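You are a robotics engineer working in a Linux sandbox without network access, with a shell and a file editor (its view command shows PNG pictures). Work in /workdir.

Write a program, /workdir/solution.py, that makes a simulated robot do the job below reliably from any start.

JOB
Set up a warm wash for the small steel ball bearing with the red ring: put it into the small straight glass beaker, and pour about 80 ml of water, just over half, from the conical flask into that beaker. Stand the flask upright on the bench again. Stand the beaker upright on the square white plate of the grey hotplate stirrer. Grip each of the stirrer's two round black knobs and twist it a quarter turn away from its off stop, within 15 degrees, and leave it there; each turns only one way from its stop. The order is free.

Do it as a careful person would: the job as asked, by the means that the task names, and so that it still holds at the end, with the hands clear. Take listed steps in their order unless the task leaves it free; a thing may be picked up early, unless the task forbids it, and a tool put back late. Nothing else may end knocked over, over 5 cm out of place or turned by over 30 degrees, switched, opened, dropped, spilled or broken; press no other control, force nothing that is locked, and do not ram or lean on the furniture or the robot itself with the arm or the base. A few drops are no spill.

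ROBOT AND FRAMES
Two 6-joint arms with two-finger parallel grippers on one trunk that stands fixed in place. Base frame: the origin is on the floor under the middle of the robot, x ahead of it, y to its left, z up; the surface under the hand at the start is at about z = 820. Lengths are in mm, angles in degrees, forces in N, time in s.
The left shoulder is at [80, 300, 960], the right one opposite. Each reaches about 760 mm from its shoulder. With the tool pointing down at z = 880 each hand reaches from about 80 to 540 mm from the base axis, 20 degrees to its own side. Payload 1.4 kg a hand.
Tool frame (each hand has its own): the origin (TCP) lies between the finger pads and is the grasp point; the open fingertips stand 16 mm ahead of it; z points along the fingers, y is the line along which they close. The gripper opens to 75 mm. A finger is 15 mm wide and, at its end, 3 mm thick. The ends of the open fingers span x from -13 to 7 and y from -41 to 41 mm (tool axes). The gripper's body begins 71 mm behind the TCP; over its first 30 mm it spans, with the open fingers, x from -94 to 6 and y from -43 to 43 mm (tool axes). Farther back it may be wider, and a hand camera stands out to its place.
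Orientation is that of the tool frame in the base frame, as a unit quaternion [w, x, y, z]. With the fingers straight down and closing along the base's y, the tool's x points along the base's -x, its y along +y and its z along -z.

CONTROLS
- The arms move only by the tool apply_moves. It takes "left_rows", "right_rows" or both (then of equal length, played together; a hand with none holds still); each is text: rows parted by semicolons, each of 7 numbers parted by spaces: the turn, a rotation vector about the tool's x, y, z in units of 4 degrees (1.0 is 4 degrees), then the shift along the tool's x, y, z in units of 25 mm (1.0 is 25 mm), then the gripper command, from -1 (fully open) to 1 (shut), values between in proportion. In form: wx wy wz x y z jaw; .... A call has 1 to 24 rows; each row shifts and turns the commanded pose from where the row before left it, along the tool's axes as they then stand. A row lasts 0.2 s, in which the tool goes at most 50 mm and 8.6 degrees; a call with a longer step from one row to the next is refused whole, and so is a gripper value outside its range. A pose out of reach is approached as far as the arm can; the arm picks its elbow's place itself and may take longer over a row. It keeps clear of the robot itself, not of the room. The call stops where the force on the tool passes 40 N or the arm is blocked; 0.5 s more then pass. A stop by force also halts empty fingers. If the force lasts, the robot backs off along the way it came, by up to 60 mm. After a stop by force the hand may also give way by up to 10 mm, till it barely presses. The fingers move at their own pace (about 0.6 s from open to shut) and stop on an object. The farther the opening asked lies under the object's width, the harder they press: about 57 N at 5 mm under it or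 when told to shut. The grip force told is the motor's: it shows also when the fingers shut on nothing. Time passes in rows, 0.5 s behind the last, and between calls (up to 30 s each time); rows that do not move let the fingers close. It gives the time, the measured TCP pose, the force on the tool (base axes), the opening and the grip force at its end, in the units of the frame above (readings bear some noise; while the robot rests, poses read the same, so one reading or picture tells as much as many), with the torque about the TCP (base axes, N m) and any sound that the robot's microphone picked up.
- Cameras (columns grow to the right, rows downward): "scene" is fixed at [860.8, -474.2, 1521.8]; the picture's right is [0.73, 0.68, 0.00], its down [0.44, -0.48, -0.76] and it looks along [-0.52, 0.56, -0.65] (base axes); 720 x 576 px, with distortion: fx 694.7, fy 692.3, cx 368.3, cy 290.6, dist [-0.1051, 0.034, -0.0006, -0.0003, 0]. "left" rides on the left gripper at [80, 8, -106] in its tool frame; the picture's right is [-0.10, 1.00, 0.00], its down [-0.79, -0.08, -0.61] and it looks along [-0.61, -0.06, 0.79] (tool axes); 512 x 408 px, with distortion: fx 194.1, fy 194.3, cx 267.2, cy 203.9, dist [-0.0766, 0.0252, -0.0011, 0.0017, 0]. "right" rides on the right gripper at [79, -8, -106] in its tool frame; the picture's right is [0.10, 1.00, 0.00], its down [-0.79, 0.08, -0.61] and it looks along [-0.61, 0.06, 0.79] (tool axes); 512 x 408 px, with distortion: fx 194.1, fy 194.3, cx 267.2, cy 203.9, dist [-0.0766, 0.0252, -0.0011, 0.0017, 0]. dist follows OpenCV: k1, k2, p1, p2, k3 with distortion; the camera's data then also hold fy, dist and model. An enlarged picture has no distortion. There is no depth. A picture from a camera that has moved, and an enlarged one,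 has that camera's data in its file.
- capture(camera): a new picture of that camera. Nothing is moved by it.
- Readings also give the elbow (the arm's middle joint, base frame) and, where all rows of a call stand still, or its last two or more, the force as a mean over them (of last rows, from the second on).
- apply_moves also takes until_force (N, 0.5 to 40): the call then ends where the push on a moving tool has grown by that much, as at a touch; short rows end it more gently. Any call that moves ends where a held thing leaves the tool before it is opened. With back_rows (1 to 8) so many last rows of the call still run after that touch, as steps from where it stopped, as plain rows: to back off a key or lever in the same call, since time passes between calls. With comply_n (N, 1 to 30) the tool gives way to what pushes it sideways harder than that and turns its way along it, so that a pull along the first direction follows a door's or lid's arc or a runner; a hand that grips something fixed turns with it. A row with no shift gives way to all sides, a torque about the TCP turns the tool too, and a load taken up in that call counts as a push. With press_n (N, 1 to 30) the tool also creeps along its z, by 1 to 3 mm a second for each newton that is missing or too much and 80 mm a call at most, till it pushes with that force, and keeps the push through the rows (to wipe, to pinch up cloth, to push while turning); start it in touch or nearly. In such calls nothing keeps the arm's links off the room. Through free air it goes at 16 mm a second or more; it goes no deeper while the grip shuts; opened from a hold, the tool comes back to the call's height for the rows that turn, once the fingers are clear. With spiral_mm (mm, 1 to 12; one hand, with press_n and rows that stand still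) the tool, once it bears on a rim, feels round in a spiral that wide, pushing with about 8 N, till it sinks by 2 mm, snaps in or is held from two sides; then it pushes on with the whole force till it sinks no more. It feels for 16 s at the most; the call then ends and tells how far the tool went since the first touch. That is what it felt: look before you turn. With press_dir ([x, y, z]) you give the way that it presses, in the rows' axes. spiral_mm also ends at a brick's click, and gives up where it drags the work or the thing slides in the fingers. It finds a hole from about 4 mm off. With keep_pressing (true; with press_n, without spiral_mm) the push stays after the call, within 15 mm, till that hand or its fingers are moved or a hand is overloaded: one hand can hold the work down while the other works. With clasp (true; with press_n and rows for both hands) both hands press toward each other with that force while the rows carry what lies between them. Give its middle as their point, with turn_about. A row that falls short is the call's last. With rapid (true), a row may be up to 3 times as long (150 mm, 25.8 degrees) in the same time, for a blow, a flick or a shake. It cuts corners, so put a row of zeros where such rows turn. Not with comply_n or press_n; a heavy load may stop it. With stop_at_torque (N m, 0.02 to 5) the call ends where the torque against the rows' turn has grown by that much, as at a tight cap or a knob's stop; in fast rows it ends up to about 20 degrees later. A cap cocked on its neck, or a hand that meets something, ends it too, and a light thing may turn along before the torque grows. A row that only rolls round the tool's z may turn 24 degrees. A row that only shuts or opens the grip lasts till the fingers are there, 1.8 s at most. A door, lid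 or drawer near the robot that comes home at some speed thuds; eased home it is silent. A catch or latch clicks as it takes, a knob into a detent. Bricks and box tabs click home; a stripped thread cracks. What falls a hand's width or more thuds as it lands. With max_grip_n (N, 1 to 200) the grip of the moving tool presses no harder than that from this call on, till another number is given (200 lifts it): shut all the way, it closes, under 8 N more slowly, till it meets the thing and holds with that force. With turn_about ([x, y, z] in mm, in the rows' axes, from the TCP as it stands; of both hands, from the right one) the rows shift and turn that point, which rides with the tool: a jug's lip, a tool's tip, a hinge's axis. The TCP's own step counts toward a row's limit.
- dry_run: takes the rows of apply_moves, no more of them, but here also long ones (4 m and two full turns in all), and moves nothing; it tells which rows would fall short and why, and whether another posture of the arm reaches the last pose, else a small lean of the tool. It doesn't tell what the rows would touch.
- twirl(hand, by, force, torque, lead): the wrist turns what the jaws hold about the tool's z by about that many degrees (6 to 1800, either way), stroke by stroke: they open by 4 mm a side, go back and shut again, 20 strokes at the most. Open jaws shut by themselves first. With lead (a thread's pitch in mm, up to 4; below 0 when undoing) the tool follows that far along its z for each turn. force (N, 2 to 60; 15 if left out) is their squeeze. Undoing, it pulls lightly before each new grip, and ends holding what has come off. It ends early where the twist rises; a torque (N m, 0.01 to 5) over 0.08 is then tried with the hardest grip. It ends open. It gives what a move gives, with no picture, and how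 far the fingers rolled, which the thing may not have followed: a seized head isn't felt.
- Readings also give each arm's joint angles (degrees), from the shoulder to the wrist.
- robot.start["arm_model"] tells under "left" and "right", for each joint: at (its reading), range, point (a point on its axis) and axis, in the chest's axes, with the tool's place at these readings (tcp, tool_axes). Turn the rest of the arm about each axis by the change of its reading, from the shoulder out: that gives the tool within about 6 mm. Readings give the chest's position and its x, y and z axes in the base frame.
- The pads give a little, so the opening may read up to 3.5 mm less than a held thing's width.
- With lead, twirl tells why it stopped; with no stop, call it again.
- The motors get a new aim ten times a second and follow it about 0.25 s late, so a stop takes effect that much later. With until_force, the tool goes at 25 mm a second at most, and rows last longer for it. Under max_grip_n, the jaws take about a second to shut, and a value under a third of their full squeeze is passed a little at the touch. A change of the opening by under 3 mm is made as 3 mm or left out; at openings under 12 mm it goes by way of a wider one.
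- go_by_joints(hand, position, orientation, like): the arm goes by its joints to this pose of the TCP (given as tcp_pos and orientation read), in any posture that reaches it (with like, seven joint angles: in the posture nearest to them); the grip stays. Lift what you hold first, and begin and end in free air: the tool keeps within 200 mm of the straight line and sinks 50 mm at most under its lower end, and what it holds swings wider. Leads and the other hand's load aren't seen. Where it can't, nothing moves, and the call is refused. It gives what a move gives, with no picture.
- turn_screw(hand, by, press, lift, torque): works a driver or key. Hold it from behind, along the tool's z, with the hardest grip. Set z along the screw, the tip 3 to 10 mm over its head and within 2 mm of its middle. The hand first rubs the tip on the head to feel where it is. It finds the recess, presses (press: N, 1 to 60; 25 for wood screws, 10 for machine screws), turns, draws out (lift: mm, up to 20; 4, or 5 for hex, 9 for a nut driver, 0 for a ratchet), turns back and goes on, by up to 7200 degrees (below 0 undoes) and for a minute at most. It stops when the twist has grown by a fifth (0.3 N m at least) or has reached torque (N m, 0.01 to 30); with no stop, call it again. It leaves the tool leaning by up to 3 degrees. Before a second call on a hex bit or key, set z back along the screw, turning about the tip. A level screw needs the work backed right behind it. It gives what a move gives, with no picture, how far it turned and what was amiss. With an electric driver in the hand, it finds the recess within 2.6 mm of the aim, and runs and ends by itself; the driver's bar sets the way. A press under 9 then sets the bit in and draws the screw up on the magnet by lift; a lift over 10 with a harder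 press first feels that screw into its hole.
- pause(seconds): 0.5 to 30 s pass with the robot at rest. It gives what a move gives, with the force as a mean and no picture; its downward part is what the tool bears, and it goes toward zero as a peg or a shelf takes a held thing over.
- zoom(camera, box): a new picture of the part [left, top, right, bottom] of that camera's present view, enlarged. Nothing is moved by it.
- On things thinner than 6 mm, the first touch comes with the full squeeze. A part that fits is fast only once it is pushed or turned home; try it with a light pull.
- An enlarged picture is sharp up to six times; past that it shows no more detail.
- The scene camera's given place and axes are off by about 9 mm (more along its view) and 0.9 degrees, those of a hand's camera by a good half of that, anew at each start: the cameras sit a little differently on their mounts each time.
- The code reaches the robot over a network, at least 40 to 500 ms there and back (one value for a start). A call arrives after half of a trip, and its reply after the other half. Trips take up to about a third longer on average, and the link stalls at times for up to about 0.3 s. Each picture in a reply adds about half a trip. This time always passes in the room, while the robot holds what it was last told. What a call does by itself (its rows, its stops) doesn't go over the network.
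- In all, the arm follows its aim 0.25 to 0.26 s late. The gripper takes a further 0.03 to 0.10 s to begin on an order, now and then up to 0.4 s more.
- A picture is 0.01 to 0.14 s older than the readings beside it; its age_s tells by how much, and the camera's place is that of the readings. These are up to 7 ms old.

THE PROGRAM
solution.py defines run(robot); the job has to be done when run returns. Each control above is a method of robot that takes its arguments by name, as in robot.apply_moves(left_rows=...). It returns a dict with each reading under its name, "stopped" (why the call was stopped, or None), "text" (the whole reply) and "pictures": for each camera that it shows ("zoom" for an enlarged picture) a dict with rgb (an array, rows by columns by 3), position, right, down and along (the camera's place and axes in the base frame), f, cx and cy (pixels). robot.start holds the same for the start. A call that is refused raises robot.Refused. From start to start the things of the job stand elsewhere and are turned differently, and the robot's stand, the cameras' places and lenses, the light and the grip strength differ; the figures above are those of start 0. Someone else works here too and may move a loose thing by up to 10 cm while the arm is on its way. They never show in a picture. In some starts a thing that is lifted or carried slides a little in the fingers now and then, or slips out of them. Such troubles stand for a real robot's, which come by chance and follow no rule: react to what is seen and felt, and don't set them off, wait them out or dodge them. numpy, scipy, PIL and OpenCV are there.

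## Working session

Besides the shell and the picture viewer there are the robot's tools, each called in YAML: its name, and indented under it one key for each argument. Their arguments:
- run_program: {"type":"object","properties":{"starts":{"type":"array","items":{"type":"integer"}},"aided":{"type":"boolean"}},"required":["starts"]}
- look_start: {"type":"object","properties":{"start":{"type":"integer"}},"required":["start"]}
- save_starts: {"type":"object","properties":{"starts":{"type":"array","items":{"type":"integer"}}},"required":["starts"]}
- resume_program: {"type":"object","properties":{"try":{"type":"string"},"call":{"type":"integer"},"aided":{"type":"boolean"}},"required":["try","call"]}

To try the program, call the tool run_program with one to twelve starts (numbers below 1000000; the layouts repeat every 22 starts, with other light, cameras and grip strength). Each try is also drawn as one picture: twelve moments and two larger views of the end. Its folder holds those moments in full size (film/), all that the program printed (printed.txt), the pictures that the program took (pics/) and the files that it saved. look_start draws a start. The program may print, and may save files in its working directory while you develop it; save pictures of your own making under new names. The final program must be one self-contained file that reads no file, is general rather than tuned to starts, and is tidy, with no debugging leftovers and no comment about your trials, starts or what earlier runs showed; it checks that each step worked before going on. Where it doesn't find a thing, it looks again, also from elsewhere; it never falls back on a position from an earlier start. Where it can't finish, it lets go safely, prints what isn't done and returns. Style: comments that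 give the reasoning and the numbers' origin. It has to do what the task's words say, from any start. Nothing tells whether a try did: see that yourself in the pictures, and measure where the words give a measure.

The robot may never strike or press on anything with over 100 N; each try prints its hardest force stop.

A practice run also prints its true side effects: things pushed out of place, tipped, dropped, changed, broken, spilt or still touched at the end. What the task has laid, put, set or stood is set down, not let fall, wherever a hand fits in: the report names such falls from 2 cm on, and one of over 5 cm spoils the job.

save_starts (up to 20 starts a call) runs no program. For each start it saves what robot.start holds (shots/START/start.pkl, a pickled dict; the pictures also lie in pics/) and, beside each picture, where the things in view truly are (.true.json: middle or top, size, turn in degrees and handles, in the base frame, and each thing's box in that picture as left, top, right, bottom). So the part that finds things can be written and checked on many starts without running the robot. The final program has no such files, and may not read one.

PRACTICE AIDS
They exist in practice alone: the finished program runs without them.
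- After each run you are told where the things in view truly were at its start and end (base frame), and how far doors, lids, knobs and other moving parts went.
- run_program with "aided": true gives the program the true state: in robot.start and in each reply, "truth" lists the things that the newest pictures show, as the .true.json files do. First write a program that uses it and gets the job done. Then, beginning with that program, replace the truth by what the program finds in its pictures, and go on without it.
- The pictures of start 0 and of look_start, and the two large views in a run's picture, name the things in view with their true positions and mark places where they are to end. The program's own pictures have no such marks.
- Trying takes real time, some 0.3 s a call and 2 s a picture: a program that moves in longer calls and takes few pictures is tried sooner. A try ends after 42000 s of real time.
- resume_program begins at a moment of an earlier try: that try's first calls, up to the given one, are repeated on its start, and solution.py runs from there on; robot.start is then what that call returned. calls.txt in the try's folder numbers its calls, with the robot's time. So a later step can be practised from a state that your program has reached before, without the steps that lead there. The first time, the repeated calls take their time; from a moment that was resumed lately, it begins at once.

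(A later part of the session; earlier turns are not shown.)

```bash
cd /workdir && ls -la . dev dev/src runs && cat dev/src/10_geom.py dev/src/15_kin.py
```

```text
.:
total 36
drwxr-xr-x  7 agent agent 4096 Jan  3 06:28 .
drwxr-xr-x 22 root  root  4096 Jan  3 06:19 ..
drwxr-xr-x  4 agent agent 4096 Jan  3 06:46 dev
drwxr-xr-x  2 agent agent 4096 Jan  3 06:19 pics
drwxr-xr-x  9 agent agent 4096 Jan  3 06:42 runs
drwxr-xr-x 42 agent agent 4096 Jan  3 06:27 shots
-rw-r--r--  1 agent agent 5744 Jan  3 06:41 solution.py
drwxr-xr-x  3 agent agent 4096 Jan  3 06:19 start0

dev:
total 13524
drwxr-xr-x 4 agent agent     4096 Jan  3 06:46 .
drwxr-xr-x 7 agent agent     4096 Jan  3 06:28 ..
-rw-r--r-- 1 agent agent     3197 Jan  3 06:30 base.py
-rw-r--r-- 1 agent agent    24655 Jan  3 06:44 cal8.pkl
-rw-r--r-- 1 agent agent      855 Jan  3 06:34 cam.py
-rw-r--r-- 1 agent agent     1271 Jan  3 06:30 e2.py
-rw-r--r-- 1 agent agent     1526 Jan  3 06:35 e3.py
-rw-r--r-- 1 agent agent     1711 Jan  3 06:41 e4.py
-rw-r--r-- 1 agent agent     5374 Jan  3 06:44 lib.py
-rw-r--r-- 1 agent agent      654 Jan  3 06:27 mont.py
drwxr-xr-x 2 agent agent     4096 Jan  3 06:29 out
-rw-r--r-- 1 agent agent    32805 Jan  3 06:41 scenefit.pkl
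-rw-r--r-- 1 agent agent 13668840 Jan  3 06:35 sfm.pkl
-rw-r--r-- 1 agent agent     4390 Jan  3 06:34 sfm.py
drwxr-xr-x 2 agent agent     4096 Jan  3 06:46 src
-rw-r--r-- 1 agent agent     3322 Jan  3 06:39 stfit.pkl
-rw-r--r-- 1 agent agent      802 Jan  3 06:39 t1.py
-rw-r--r-- 1 agent agent     2082 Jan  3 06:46 t10.py
-rw-r--r-- 1 agent agent     1016 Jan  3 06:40 t2.py
-rw-r--r-- 1 agent agent     1229 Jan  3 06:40 t3.py
-rw-r--r-- 1 agent agent      870 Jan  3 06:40 t4.py
-rw-r--r-- 1 agent agent     2061 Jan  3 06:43 t5.py
-rw-r--r-- 1 agent agent      849 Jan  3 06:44 t6.py
-rw-r--r-- 1 agent agent     1024 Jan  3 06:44 t7.py
-rw-r--r-- 1 agent agent     1513 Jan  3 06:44 t8.py
-rw-r--r-- 1 agent agent     2451 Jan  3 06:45 t9.py
-rw-r--r-- 1 agent agent      316 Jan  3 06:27 tr.py

dev/src:
total 44
drwxr-xr-x 2 agent agent 4096 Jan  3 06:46 .
drwxr-xr-x 4 agent agent 4096 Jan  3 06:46 ..
-rw-r--r-- 1 agent agent 2306 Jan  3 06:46 10_geom.py
-rw-r--r-- 1 agent agent 3463 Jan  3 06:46 15_kin.py
-rw-r--r-- 1 agent agent 9191 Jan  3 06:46 20_vision.py
-rw-r--r-- 1 agent agent 6075 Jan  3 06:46 30_shapes.py
-rw-r--r-- 1 agent agent 4629 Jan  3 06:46 40_survey.py

runs:
total 36
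drwxr-xr-x 9 agent agent 4096 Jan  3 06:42 .
drwxr-xr-x 7 agent agent 4096 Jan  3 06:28 ..
drwxr-xr-x 4 agent agent 4096 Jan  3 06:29 003_start1
drwxr-xr-x 4 agent agent 4096 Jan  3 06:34 004_start8
drwxr-xr-x 4 agent agent 4096 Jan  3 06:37 005_start8
drwxr-xr-x 4 agent agent 4096 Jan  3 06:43 006_start0
drwxr-xr-x 4 agent agent 4096 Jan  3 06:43 006_start13
drwxr-xr-x 4 agent agent 4096 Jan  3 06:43 006_start16
drwxr-xr-x 4 agent agent 4096 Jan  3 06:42 006_start5
import itertools
from types import SimpleNamespace

import cv2
import numpy as np
from scipy.optimize import least_squares
from scipy.spatial.transform import Rotation

# ---------------------------------------------------------------- geometry
# Poses are 4 x 4 matrices; lengths are in mm and angles in degrees.

UP = np.array([0.0, 0.0, 1.0])
norm = np.linalg.norm


def unit(v):
    v = np.asarray(v, float)
    return v / np.maximum(norm(v, axis=-1, keepdims=True), 1e-9)


def rot(v):
    return cv2.Rodrigues(np.radians(np.asarray(v, float)))[0]


def rotvec(R):
    return Rotation.from_matrix(R[:3, :3]).as_rotvec(degrees=True)


def pose(R, p):
    T = np.eye(4)
    T[:3, :3], T[:3, 3] = R[:3, :3], p
    return T


def shift(p):
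    return pose(np.eye(3), p)


def twist(v):
    """The pose made of a rotation vector v[:3] and a shift v[3:]."""
    return pose(rot(v[:3]), v[3:])


def untwist(T):
    return np.r_[rotvec(T), T[:3, 3]]


def inv(T):
    return pose(T[:3, :3].T, -T[:3, :3].T @ T[:3, 3])


def apply(T, points):
    return np.asarray(points, float) @ T[:3, :3].T + T[:3, 3]


def turn_about(point, v):
    R = rot(v)
    return pose(R, point - R @ point)


def heading(angle):
    return np.array([np.cos(np.radians(angle)), np.sin(np.radians(angle)), 0.0])


def azimuth(v):
    return np.degrees(np.arctan2(v[1], v[0]))


def wrap(angle):
    return (angle + 180) % 360 - 180


def attitude(yaw, pitch, roll=0.0):
    """Tool axes for fingers that head towards yaw and dip by pitch (90: straight down)."""
    level = np.array([[0.0, 0, 1], [0, 1, 0], [-1, 0, 0]])
    return rot([0, 0, yaw]) @ rot([0, pitch, 0]) @ level @ rot([0, 0, roll])


def steps(poses, mm, deg):
    """The straight legs between the poses, cut into steps; the first pose is left out."""
    out = []
    for A, B in zip(poses, poses[1:]):
        turn, way = rotvec(inv(A) @ B), B[:3, 3] - A[:3, 3]
        n = max(1, int(np.ceil(max(norm(way) / mm, norm(turn) / deg))))
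        out += [pose(A[:3, :3] @ rot(turn * k / n), A[:3, 3] + way * k / n) for k in range(1, n + 1)]
    return out


def grid(*axes):
    return np.stack(np.meshgrid(*axes, indexing="ij"), -1).reshape(-1, len(axes)).astype(float)


def span(half, step):
    n = int(np.ceil(half / step))
    return np.arange(-n, n + 1) * step


# ---------------------------------------------------------------- the arms' build
# Lengths from robot.start["arm_model"]. The angles used here: the base's heading, the
# elevations of upper arm, forearm and wrist link, the wrist's yaw, and the roll.

SIDES = {"left": 1, "right": -1}
SHOULDER, UPPER_ARM, FOREARM, WRIST_LINK = 20.0, 264.0, 252.2, 74.0
TCP_FROM_WRIST = np.array([44.0, 0.0, 166.3])
HAND_CAMERA = np.array([80.0, 0.0, -106.0])
OPEN = 75.0


def arm_base(side):
    return np.array([60.0, 300.0 * SIDES[side], 960.0])


def joints(side, T):
    """The angles that bring the tool to T; the arm is straight where T is out of reach."""
    x, z = T[:3, 0], T[:3, 2]
    wrist = T[:3, 3] - T[:3, :3] @ TCP_FROM_WRIST - arm_base(side)
    ahead = unit(wrist * [1, 1, 0])
    aside = np.array([-ahead[1], ahead[0], 0.0])
    link, yaw = np.arctan2(z[2], z @ ahead), np.arcsin(np.clip(z @ aside, -1, 1))
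    along, across = np.cos(link) * ahead + np.sin(link) * UP, np.cos(link) * UP - np.sin(link) * ahead
    roll = np.arctan2(x @ (np.cos(yaw) * aside - np.sin(yaw) * along), -x @ across)
    out, up = (wrist - WRIST_LINK * along) @ ahead - SHOULDER, wrist[2] - WRIST_LINK * along[2]
    far, slope = np.clip(np.hypot(out, up), 20, UPPER_ARM + FOREARM - 1e-3), np.arctan2(up, out)
    upper = slope + np.arccos((UPPER_ARM ** 2 + far ** 2 - FOREARM ** 2) / (2 * UPPER_ARM * far))
    fore = slope - np.arccos((FOREARM ** 2 + far ** 2 - UPPER_ARM ** 2) / (2 * FOREARM * far))
    return np.degrees([np.arctan2(ahead[1], ahead[0]), upper, fore, link, yaw, roll])


def links(side, q):
    """The tool's pose, and the places of shoulder, elbow, forearm's end, wrist and its motor."""
    ahead, angles = heading(q[0]), np.radians([0, q[1], q[2], q[3], q[3] + 90])[:, None]
    lengths = np.array([[SHOULDER], [UPPER_ARM], [FOREARM], [WRIST_LINK], [50.0]])
    places = arm_base(side) + np.cumsum(lengths * (np.cos(angles) * ahead + np.sin(angles) * UP), 0)
    R = attitude(q[0], -q[3]) @ rot([-q[4], 0, 0]) @ rot([0, 0, q[5]])
    return pose(R, places[3] + R @ TCP_FROM_WRIST), places


def joint_margin(q):
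    """Degrees left to the nearest end of a joint's range (arm_model) or to a straight elbow."""
    bend, dip = q[1] - q[2], q[2] - q[3] - 13.8  # the forearm is cranked by 13.8 degrees
    return min(q[1] + 28, 178 - q[1], bend - 6, 161 - bend, 88 - abs(dip), 80 - abs(q[4]), 118 - abs(q[5]))


def hand_balls(width):
    """Balls (x, y, z, radius) in the tool's axes that cover fingers, body, motor and camera."""
    finger = [(2, 1, 12, 4), (-9, 1, 12, 4), (2, 3, -10, 5), (-19, 3, -8, 5), (-1, 7, -30, 8), (-29, 7, -30, 8),
              (-6, 13, -56, 13), (-35, 13, -56, 13), (-62, 10, -66, 12)]
    return np.array([(x, s * (width / 2 + y), z, r) for x, y, z, r in finger for s in (1, -1)]
                    + [(x, y, -87, 17) for x in (-10, -44, -78) for y in (-28, 0, 28)]
                    + [(-44, 0, z, 31) for z in (-125, -160, -195)]
                    + [(10, 0, -128, 8), (35, 0, -124, 8), (60, 0, -119, 10)]
                    + [(86, y, -114, 15) for y in (-8, 8)], float)


def arm_balls(places):
    """Balls along upper arm and forearm, and on the wrist's motor."""
    share = np.linspace(0, 1, 6)[:, None]
    middles = np.vstack([places[0] + share * (places[1] - places[0]),
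                         places[1] + share * (places[2] - places[1]), places[4]])
    return np.c_[middles, np.full(len(middles), 40.0)]
```

```bash
cd /workdir && cat dev/src/20_vision.py dev/src/30_shapes.py
```

```text
# ---------------------------------------------------------------- pictures and outlines

class Picture:
    """A picture with its lens, its pose as read, and its edges."""

    def __init__(self, data, camera="scene", tool=None, shrink=1.0):
        self.camera, self.tool = camera, tool
        self.angles = None if tool is None else joints(camera, tool)
        self.rgb = np.ascontiguousarray(data["rgb"])
        full = np.array(self.rgb.shape[1::-1])
        self.size = np.round(full * min(shrink, 1.0)).astype(int)
        self.rgb = cv2.resize(self.rgb, tuple(self.size.tolist()), interpolation=cv2.INTER_AREA)
        u, _, vt = np.linalg.svd(np.array([data["right"], data["down"], data["along"]]).T)
        self.read_pose = pose(u @ vt, data["position"])
        self.pose = self.read_pose
        self.f = np.array([data["f"], data.get("fy", data["f"])]) * self.size / full
        self.centre = (np.array([data["cx"], data["cy"]]) + 0.5) * self.size / full - 0.5
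        self.dist = np.array(data.get("dist", np.zeros(5)), float)
        self.grey = cv2.cvtColor(self.rgb, cv2.COLOR_RGB2GRAY).astype(np.float32)
        self.free = np.ones(self.grey.shape, np.float32)  # 0 where the robot hides the view
        self._edges = {}

    def project(self, q):
        """Pixels of points in the camera's axes; what lies behind it lands far outside."""
        z = np.maximum(q[..., 2], 1.0)
        x, y = np.clip(q[..., 0] / z, -3, 3), np.clip(q[..., 1] / z, -3, 3)
        if self.dist.any():
            k1, k2, p1, p2, k3 = self.dist.tolist()
            r = x * x + y * y
            x, y = (x * k + 2 * p1 * x * y + p2 * (r + 2 * x * x),
                    y * k + p1 * (r + 2 * y * y) + 2 * p2 * x * y)
        return np.stack([x, y], -1) * self.f + self.centre

    def pixels(self, points):
        return self.project(apply(inv(self.pose), points))

    def hide(self, points):
        """Mask the convex hull of points in the base frame, with a margin of a degree."""
        hull = cv2.convexHull(self.pixels(points).astype(np.int32))
        cv2.fillConvexPoly(self.free, hull, 0)
        cv2.polylines(self.free, [hull], True, 0, int(4 + 0.02 * self.f[0]))

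    def hide_balls(self, balls):
        for middle, radius in zip(apply(inv(self.pose), balls[:, :3]), balls[:, 3]):
            if middle[2] > 0.5 * norm(middle):
                size = self.f[0] * (radius + 4) * norm(middle) / middle[2] ** 2
                cv2.circle(self.free, tuple(self.project(middle).astype(int).tolist()), int(size), 0, -1)

    def redness(self):
        r, g, b = self.rgb.astype(np.float32).transpose(2, 0, 1)
        return np.clip(r - g - np.maximum(g - b, 0) - 20, 0, None)  # yellow and warm greys give 0

    def edges(self, red=False):
        """Four layers: the gradient, and the same at twice its angle, which has no sign.

        Each is scaled by the strongest gradient nearby, so that a faint line of glass counts
        as much as a hard edge; the floor keeps grain and the bench's mottle from counting.
        """
        if red not in self._edges:
            image = cv2.GaussianBlur(self.redness() if red else self.grey, (0, 0), 0.7)
            gx, gy = (cv2.Scharr(image, cv2.CV_32F, *d) / 32 for d in ((1, 0), (0, 1)))
            power = gx * gx + gy * gy
            floor = 25.0 if red else max(1.5, 10 * float(np.percentile(power, 30)))
            shading = cv2.GaussianBlur(gx, (0, 0), 3) ** 2 + cv2.GaussianBlur(gy, (0, 0), 3) ** 2
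            scale = cv2.dilate(power, np.ones((5, 5))) + floor + 2 * shading
            double = cv2.GaussianBlur(np.dstack([gx * gx - gy * gy, 2 * gx * gy]), (0, 0), 0.9)
            self._edges[red] = np.dstack([np.dstack([gx, gy]) / np.sqrt(scale)[..., None],
                                          1.6 * double / scale[..., None]]) * self.free[..., None]
        return self._edges[red]


def sample(image, uv):
    """The image's values at an array of pixels, 0 outside."""
    flat = np.asarray(uv, np.float32).reshape(-1, uv.shape[-2], 2)
    return cv2.remap(image, flat, None, cv2.INTER_LINEAR).reshape(uv.shape[:-1] + image.shape[2:])


# An outline is an array with a row for each edge point of a thing, in the thing's own axes:
# place (3), direction (3), and 1 or -1 where the picture is brighter or darker to the left
# of that direction (0: either, as on glass).

def line(a, b, n, sign=0):
    a, b = np.asarray(a, float), np.asarray(b, float)
    places = a + (np.arange(n)[:, None] + 0.5) / n * (b - a)
    return np.c_[places, np.tile(unit(b - a), (n, 1)), np.full(n, sign)]


def arc(radius, z, n, sign=0, start=0.0, end=360.0):
    a = np.radians(start + (np.arange(n) + 0.5) / n * (end - start))
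    c, s, zero = np.cos(a), np.sin(a), np.zeros(n)
    return np.c_[radius * c, radius * s, zero + z, -s, c, zero, zero + sign]


def flanks(eye, low, high, n, sign=0):
    """Both silhouette lines of a cone between two (radius, z) rings, seen from eye."""
    slope = (high[0] - low[0]) / (high[1] - low[1])
    cos = (low[0] + slope * (eye[2] - low[1])) / max(norm(eye[:2]), 1e-6)
    half = np.degrees(np.arccos(np.clip(cos, -1, 1)))
    parts = []
    for side in (1, -1):
        out = heading(azimuth(eye) + side * half)
        parts.append(line(out * low[0] + UP * low[1], out * high[0] + UP * high[1], n, sign * side))
    return np.vstack(parts)


def moved(outline, T):
    return np.c_[apply(T, outline[:, :3]), outline[:, 3:6] @ T[:3, :3].T, outline[:, 6]]


def trace(picture, outline, poses):
    """Pixels, normals and edge weights of an outline at poses (..., 4, 4) in the camera's axes."""
    turn = np.swapaxes(poses[..., :3, :3], -1, -2)
    q = outline[:, :3] @ turn + poses[..., None, :3, 3]
    uv = picture.project(q)
    along = unit(picture.project(q + 0.1 * outline[:, 3:6] @ turn) - uv)
    nx, ny, sign = along[..., 1], -along[..., 0], outline[:, 6]
    either = sign == 0
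    weights = np.stack([sign * nx, sign * ny, either * (nx * nx - ny * ny), either * 2 * nx * ny], -1)
    return uv, np.stack([nx, ny], -1), weights


class Match:
    """An outline drawn onto a picture's edges: pose in the camera's axes, its weight, a score."""

    REACH = np.arange(-9, 9.1, 0.5)  # pixels searched to each side of the outline

    def __init__(self, picture, shape, T, freedom, window=3.0):
        """freedom: how far turns and shifts in the thing's axes may stray from T (one sigma)."""
        edges, start = picture.edges(shape.red), T
        prior = np.diag(1 / np.square(np.asarray(freedom, float)))
        nudges = np.array([twist(0.01 * e) for e in np.eye(6)])
        for width in np.r_[np.geomspace(window, 1.2, 8), [1.2] * 5]:
            outline = shape.outline(inv(T)[:3, 3])
            uv, normal, weights = trace(picture, outline, T)
            found = sample(edges, uv[:, None] + self.REACH[:, None] * normal[:, None])
            found = np.maximum(np.einsum("nkc,nc->nk", found, weights), 0)
            pull = found ** 3 * np.exp(-0.5 * (self.REACH / width) ** 2)
            miss = pull @ self.REACH / (pull.sum(1) + 1e-6)
            # Neighbouring points err alike, so all count as some 20 of half a pixel each.
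            trust = np.minimum(pull.max(1), 0.5) * 160 / len(uv)
            J = np.einsum("jnc,nc->nj", trace(picture, outline, T @ nudges)[0] - uv, normal) / 0.01
            self.weight = J.T @ (J * trust[:, None])
            T = T @ twist(np.linalg.solve(
                self.weight + prior, 1.3 * J.T @ (trust * miss) - prior @ untwist(inv(start) @ T)))
        self.T, self.picture = T, picture
        seen = sample(picture.free, uv)
        self.seen = seen.mean()
        # Hidden points don't count against it, unless they are more than a third.
        self.score = np.minimum(found[:, abs(self.REACH) <= 1].max(1), 0.8).mean() / 0.8 / max(self.seen, 0.67)

    @property
    def pose(self):
        return self.picture.pose @ self.T


def search(picture, shape, poses, freedom, blur=1.0, keep=5):
    """Matches, best first, from the most promising of many poses in the camera's axes."""
    edges = cv2.GaussianBlur(picture.edges(shape.red), (0, 0), blur)
    eyes = -np.einsum("nji,nj->ni", poses[:, :3, :3], poses[:, :3, 3])
    # One outline serves all poses that are seen from within a few degrees of each other.
    groups = np.round(unit(eyes) * 7) @ [1, 20, 400]
    scores = np.zeros(len(poses))
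    for group in np.unique(groups):
        members = np.flatnonzero(groups == group)
        outline = shape.outline(eyes[members].mean(0))[::2]
        for part in np.array_split(members, 1 + len(members) // 2000):
            uv, _, weights = trace(picture, outline, poses[part])
            scores[part] = np.einsum("pnc,pnc->p", sample(edges, uv), weights) / len(outline)
    ends = picture.project(poses[:, None, :3, 3] + poses[:, None, :3, 2] * [[0], [shape.height]])
    matches = []
    for _ in range(keep):
        best = np.argmax(scores)
        matches.append(Match(picture, shape, poses[best], freedom, max(2.0, 1.6 * blur)))
        scores[abs(ends - ends[best]).max((1, 2)) < 3 * blur] = -1
    return sorted(matches, key=lambda m: -m.score)


# ---------------------------------------------------------------- the things
# Sizes are those of the things themselves: a 6004 bearing, 250 ml glassware, a 180 mm plate.
# The origin of each lies under its middle, z up. scale is the number of pixels to a mm at
# which its edges are best matched, and sure the score from which a match is believed.

class Round:
    """Something that is the same all round; profile lists (z, radius) of the room it takes."""
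    red, scale, sure = False, 1.4, 0.42
    freedom = [1.0, 1.0, 0.1, 20, 20, 3]

    @classmethod
    def distance(cls, points):
        z, radius = np.transpose(cls.profile)
        out = np.c_[norm(points[:, :2], axis=1) - np.interp(points[:, 2], z, radius), points[:, 2] - cls.height]
        return norm(np.maximum(out, 0), axis=1) + np.minimum(out.max(1), 0)

    @classmethod
    def skin(cls):
        return np.vstack([arc(radius, z, 12)[:, :3] for z, radius in cls.profile])


class Bearing(Round):
    name, red, scale, sure = "bearing", True, 3.0, 0.45
    radius, height = 21.0, 12.0
    profile = [(0, radius), (height, radius)]

    @staticmethod
    def outline(eye):
        return np.vstack([arc(12.6, 11.5, 30, -1), arc(17.7, 11.5, 40, 1)])  # the red ring


class Beaker(Round):
    name = "beaker"
    radius, height, bore, floor = 35.0, 95.0, 33.4, 1.5
    profile = [(0, radius), (47, radius), (height, radius + 1)]
    rim, rim_z, wall, foot, foot_z = 34.8, 94.0, 34.0, 33.0, 0.0

    @classmethod
    def outline(cls, eye):
        return np.vstack([arc(cls.rim, cls.rim_z, 70), arc(cls.foot, cls.foot_z, 40),
                          flanks(eye, (cls.wall, 5), (cls.wall, 90), 24)])


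class Flask(Round):
    name = "flask"
    radius, height, neck = 42.0, 145.0, 17.0
    profile = [(0, radius), (8, radius), (58, 29.5), (107, neck), (height, neck + 2)]
    rim, rim_z, wall, shoulder, belly, foot, foot_z = 17.8, 143.5, 15.8, 107.0, 41.0, 41.0, 3.0

    @classmethod
    def outline(cls, eye):
        front = azimuth(eye)
        return np.vstack([arc(cls.rim, cls.rim_z, 40), arc(cls.foot, cls.foot_z, 36, 0, front - 85, front + 85),
                          flanks(eye, (cls.belly, 8), (cls.wall, cls.shoulder), 28),
                          flanks(eye, (cls.wall, cls.shoulder), (cls.wall, 140), 10)])


class Jug(Round):
    name = "measuring jug"
    radius, height = 60.0, 145.0
    profile = [(0, 108), (height, 108)]  # with the handle, whichever way it points
    rim, rim_z, wall, low, foot, foot_z = 59.0, 144.0, 58.5, 48.0, 47.0, 1.0

    @classmethod
    def outline(cls, eye):
        return np.vstack([arc(cls.rim, cls.rim_z, 70), arc(cls.foot, cls.foot_z, 40),
                          flanks(eye, (cls.low, 5), (cls.wall, 140), 24)])


class Knob:
    """A round skirt with a bar across it; z points out of the panel, x along the white pointer."""
    name, red, scale, sure = "knob", False, 3.0, 0.55
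    radius, skirt, height, bar = 17.0, 13.5, 27.0, 9.0
    freedom = [1, 1, 20, 4, 4, 4]

    @classmethod
    def pointer(cls):
        corners = [[x, y, cls.height] for x, y in ((5.6, -1.4), (16.2, -1.4), (16.2, 1.4), (5.6, 1.4))]
        return np.vstack([line(corners[i - 1], corners[i], n, 1) for i, n in enumerate((4, 10, 2, 10))])

    @classmethod
    def outline(cls, eye):
        return np.vstack([cls.pointer(), arc(16.5, 6, 12, -1, 30, 150), arc(16.5, 6, 12, -1, 210, 330)])


class Stirrer:
    """Its origin lies on the bench under the middle of the plate; the knobs face -x."""
    name, red, scale, sure = "stirrer", False, 1.3, 0.7
    radius, height, half = 90.0, 100.0, 88.7
    edge_z = 98.5
    freedom = [8, 8, 8, 40, 40, 40]
    # The panel leans back by 8.6 degrees; at the off stop a pointer stands upright.
    knobs = [pose(rot([0, 8.6 - 90, 0]), [-146.0, y, 48.0]) for y in (45.0, -45.0)]

    @classmethod
    def outline(cls, eye):
        parts = []
        for angle in (0, 90, 180, 270):
            middle, along = heading(angle) * cls.half + UP * cls.edge_z, heading(angle + 90) * (cls.half - 5)
            parts.append(line(middle - along, middle + along, 24, 1))
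        parts += [moved(Knob.pointer(), knob) for knob in cls.knobs if unit(apply(inv(knob), eye))[2] > 0.45]
        return np.vstack(parts)

    @classmethod
    def distance(cls, points):
        def box(middle, half):
            out = abs(points - middle) - half
            return norm(np.maximum(out, 0), axis=1) + np.minimum(out.max(1), 0)
        on_knobs = [apply(inv(knob), points) for knob in cls.knobs]
        parts = [np.maximum(box([-16, 0, 0], [136, 100, 86]), on_knobs[0][:, 2]), box([0, 0, 0], [90, 90, 100])]
        for local in on_knobs:
            out = np.c_[norm(local[:, :2], axis=1) - cls.radius, abs(local[:, 2]) - cls.height]
            parts.append(norm(np.maximum(out, 0), axis=1))
        return np.min(parts, 0)

    @staticmethod
    def skin():
        return np.vstack([grid([-90, 90], [-90, 90], [100]), grid([-173], [-62, 62], [35])])


class Fingers:
    """The tips of the open fingers, dark against the bench, in the tool's axes."""
    name, red, sure, height = "fingers", False, 0.7, -30.0
    freedom = [0.5, 0.5, 0.6, 15, 15, 15]
    # Round one finger, from its back over the tip to its sloping edge; y counts from the pad.
    corners = np.array([(7, 17.3, -38), (7.5, 6.65, -14.2), (7.3, 2.2, 12.5), (7, 0, 13.5),
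                        (-4.8, 0, 14), (-16.5, 0, 2.5), (-24, 0, -9)])

    @classmethod
    def outline(cls, eye):
        return np.vstack([line(*(cls.corners[i:i + 2] + [0, OPEN / 2, 0]) * [1, side, 1], n, -side)
                          for side in (1, -1) for i, n in enumerate((12, 16, 6, 10, 6, 6))])

    @classmethod
    def hulls(cls, width):
        """Convex pieces of the gripper that hide the view of its own camera."""
        root = np.vstack([cls.corners[[0, 1, 6]], grid([7, -55], [0, 30], [-66])])
        return [(piece + [0, width / 2, 0]) * [1, side, 1] for piece in (cls.corners[1:], root)
                for side in (1, -1)] + [grid([-4, -90], [-55, 55], [-68, -105])]
```

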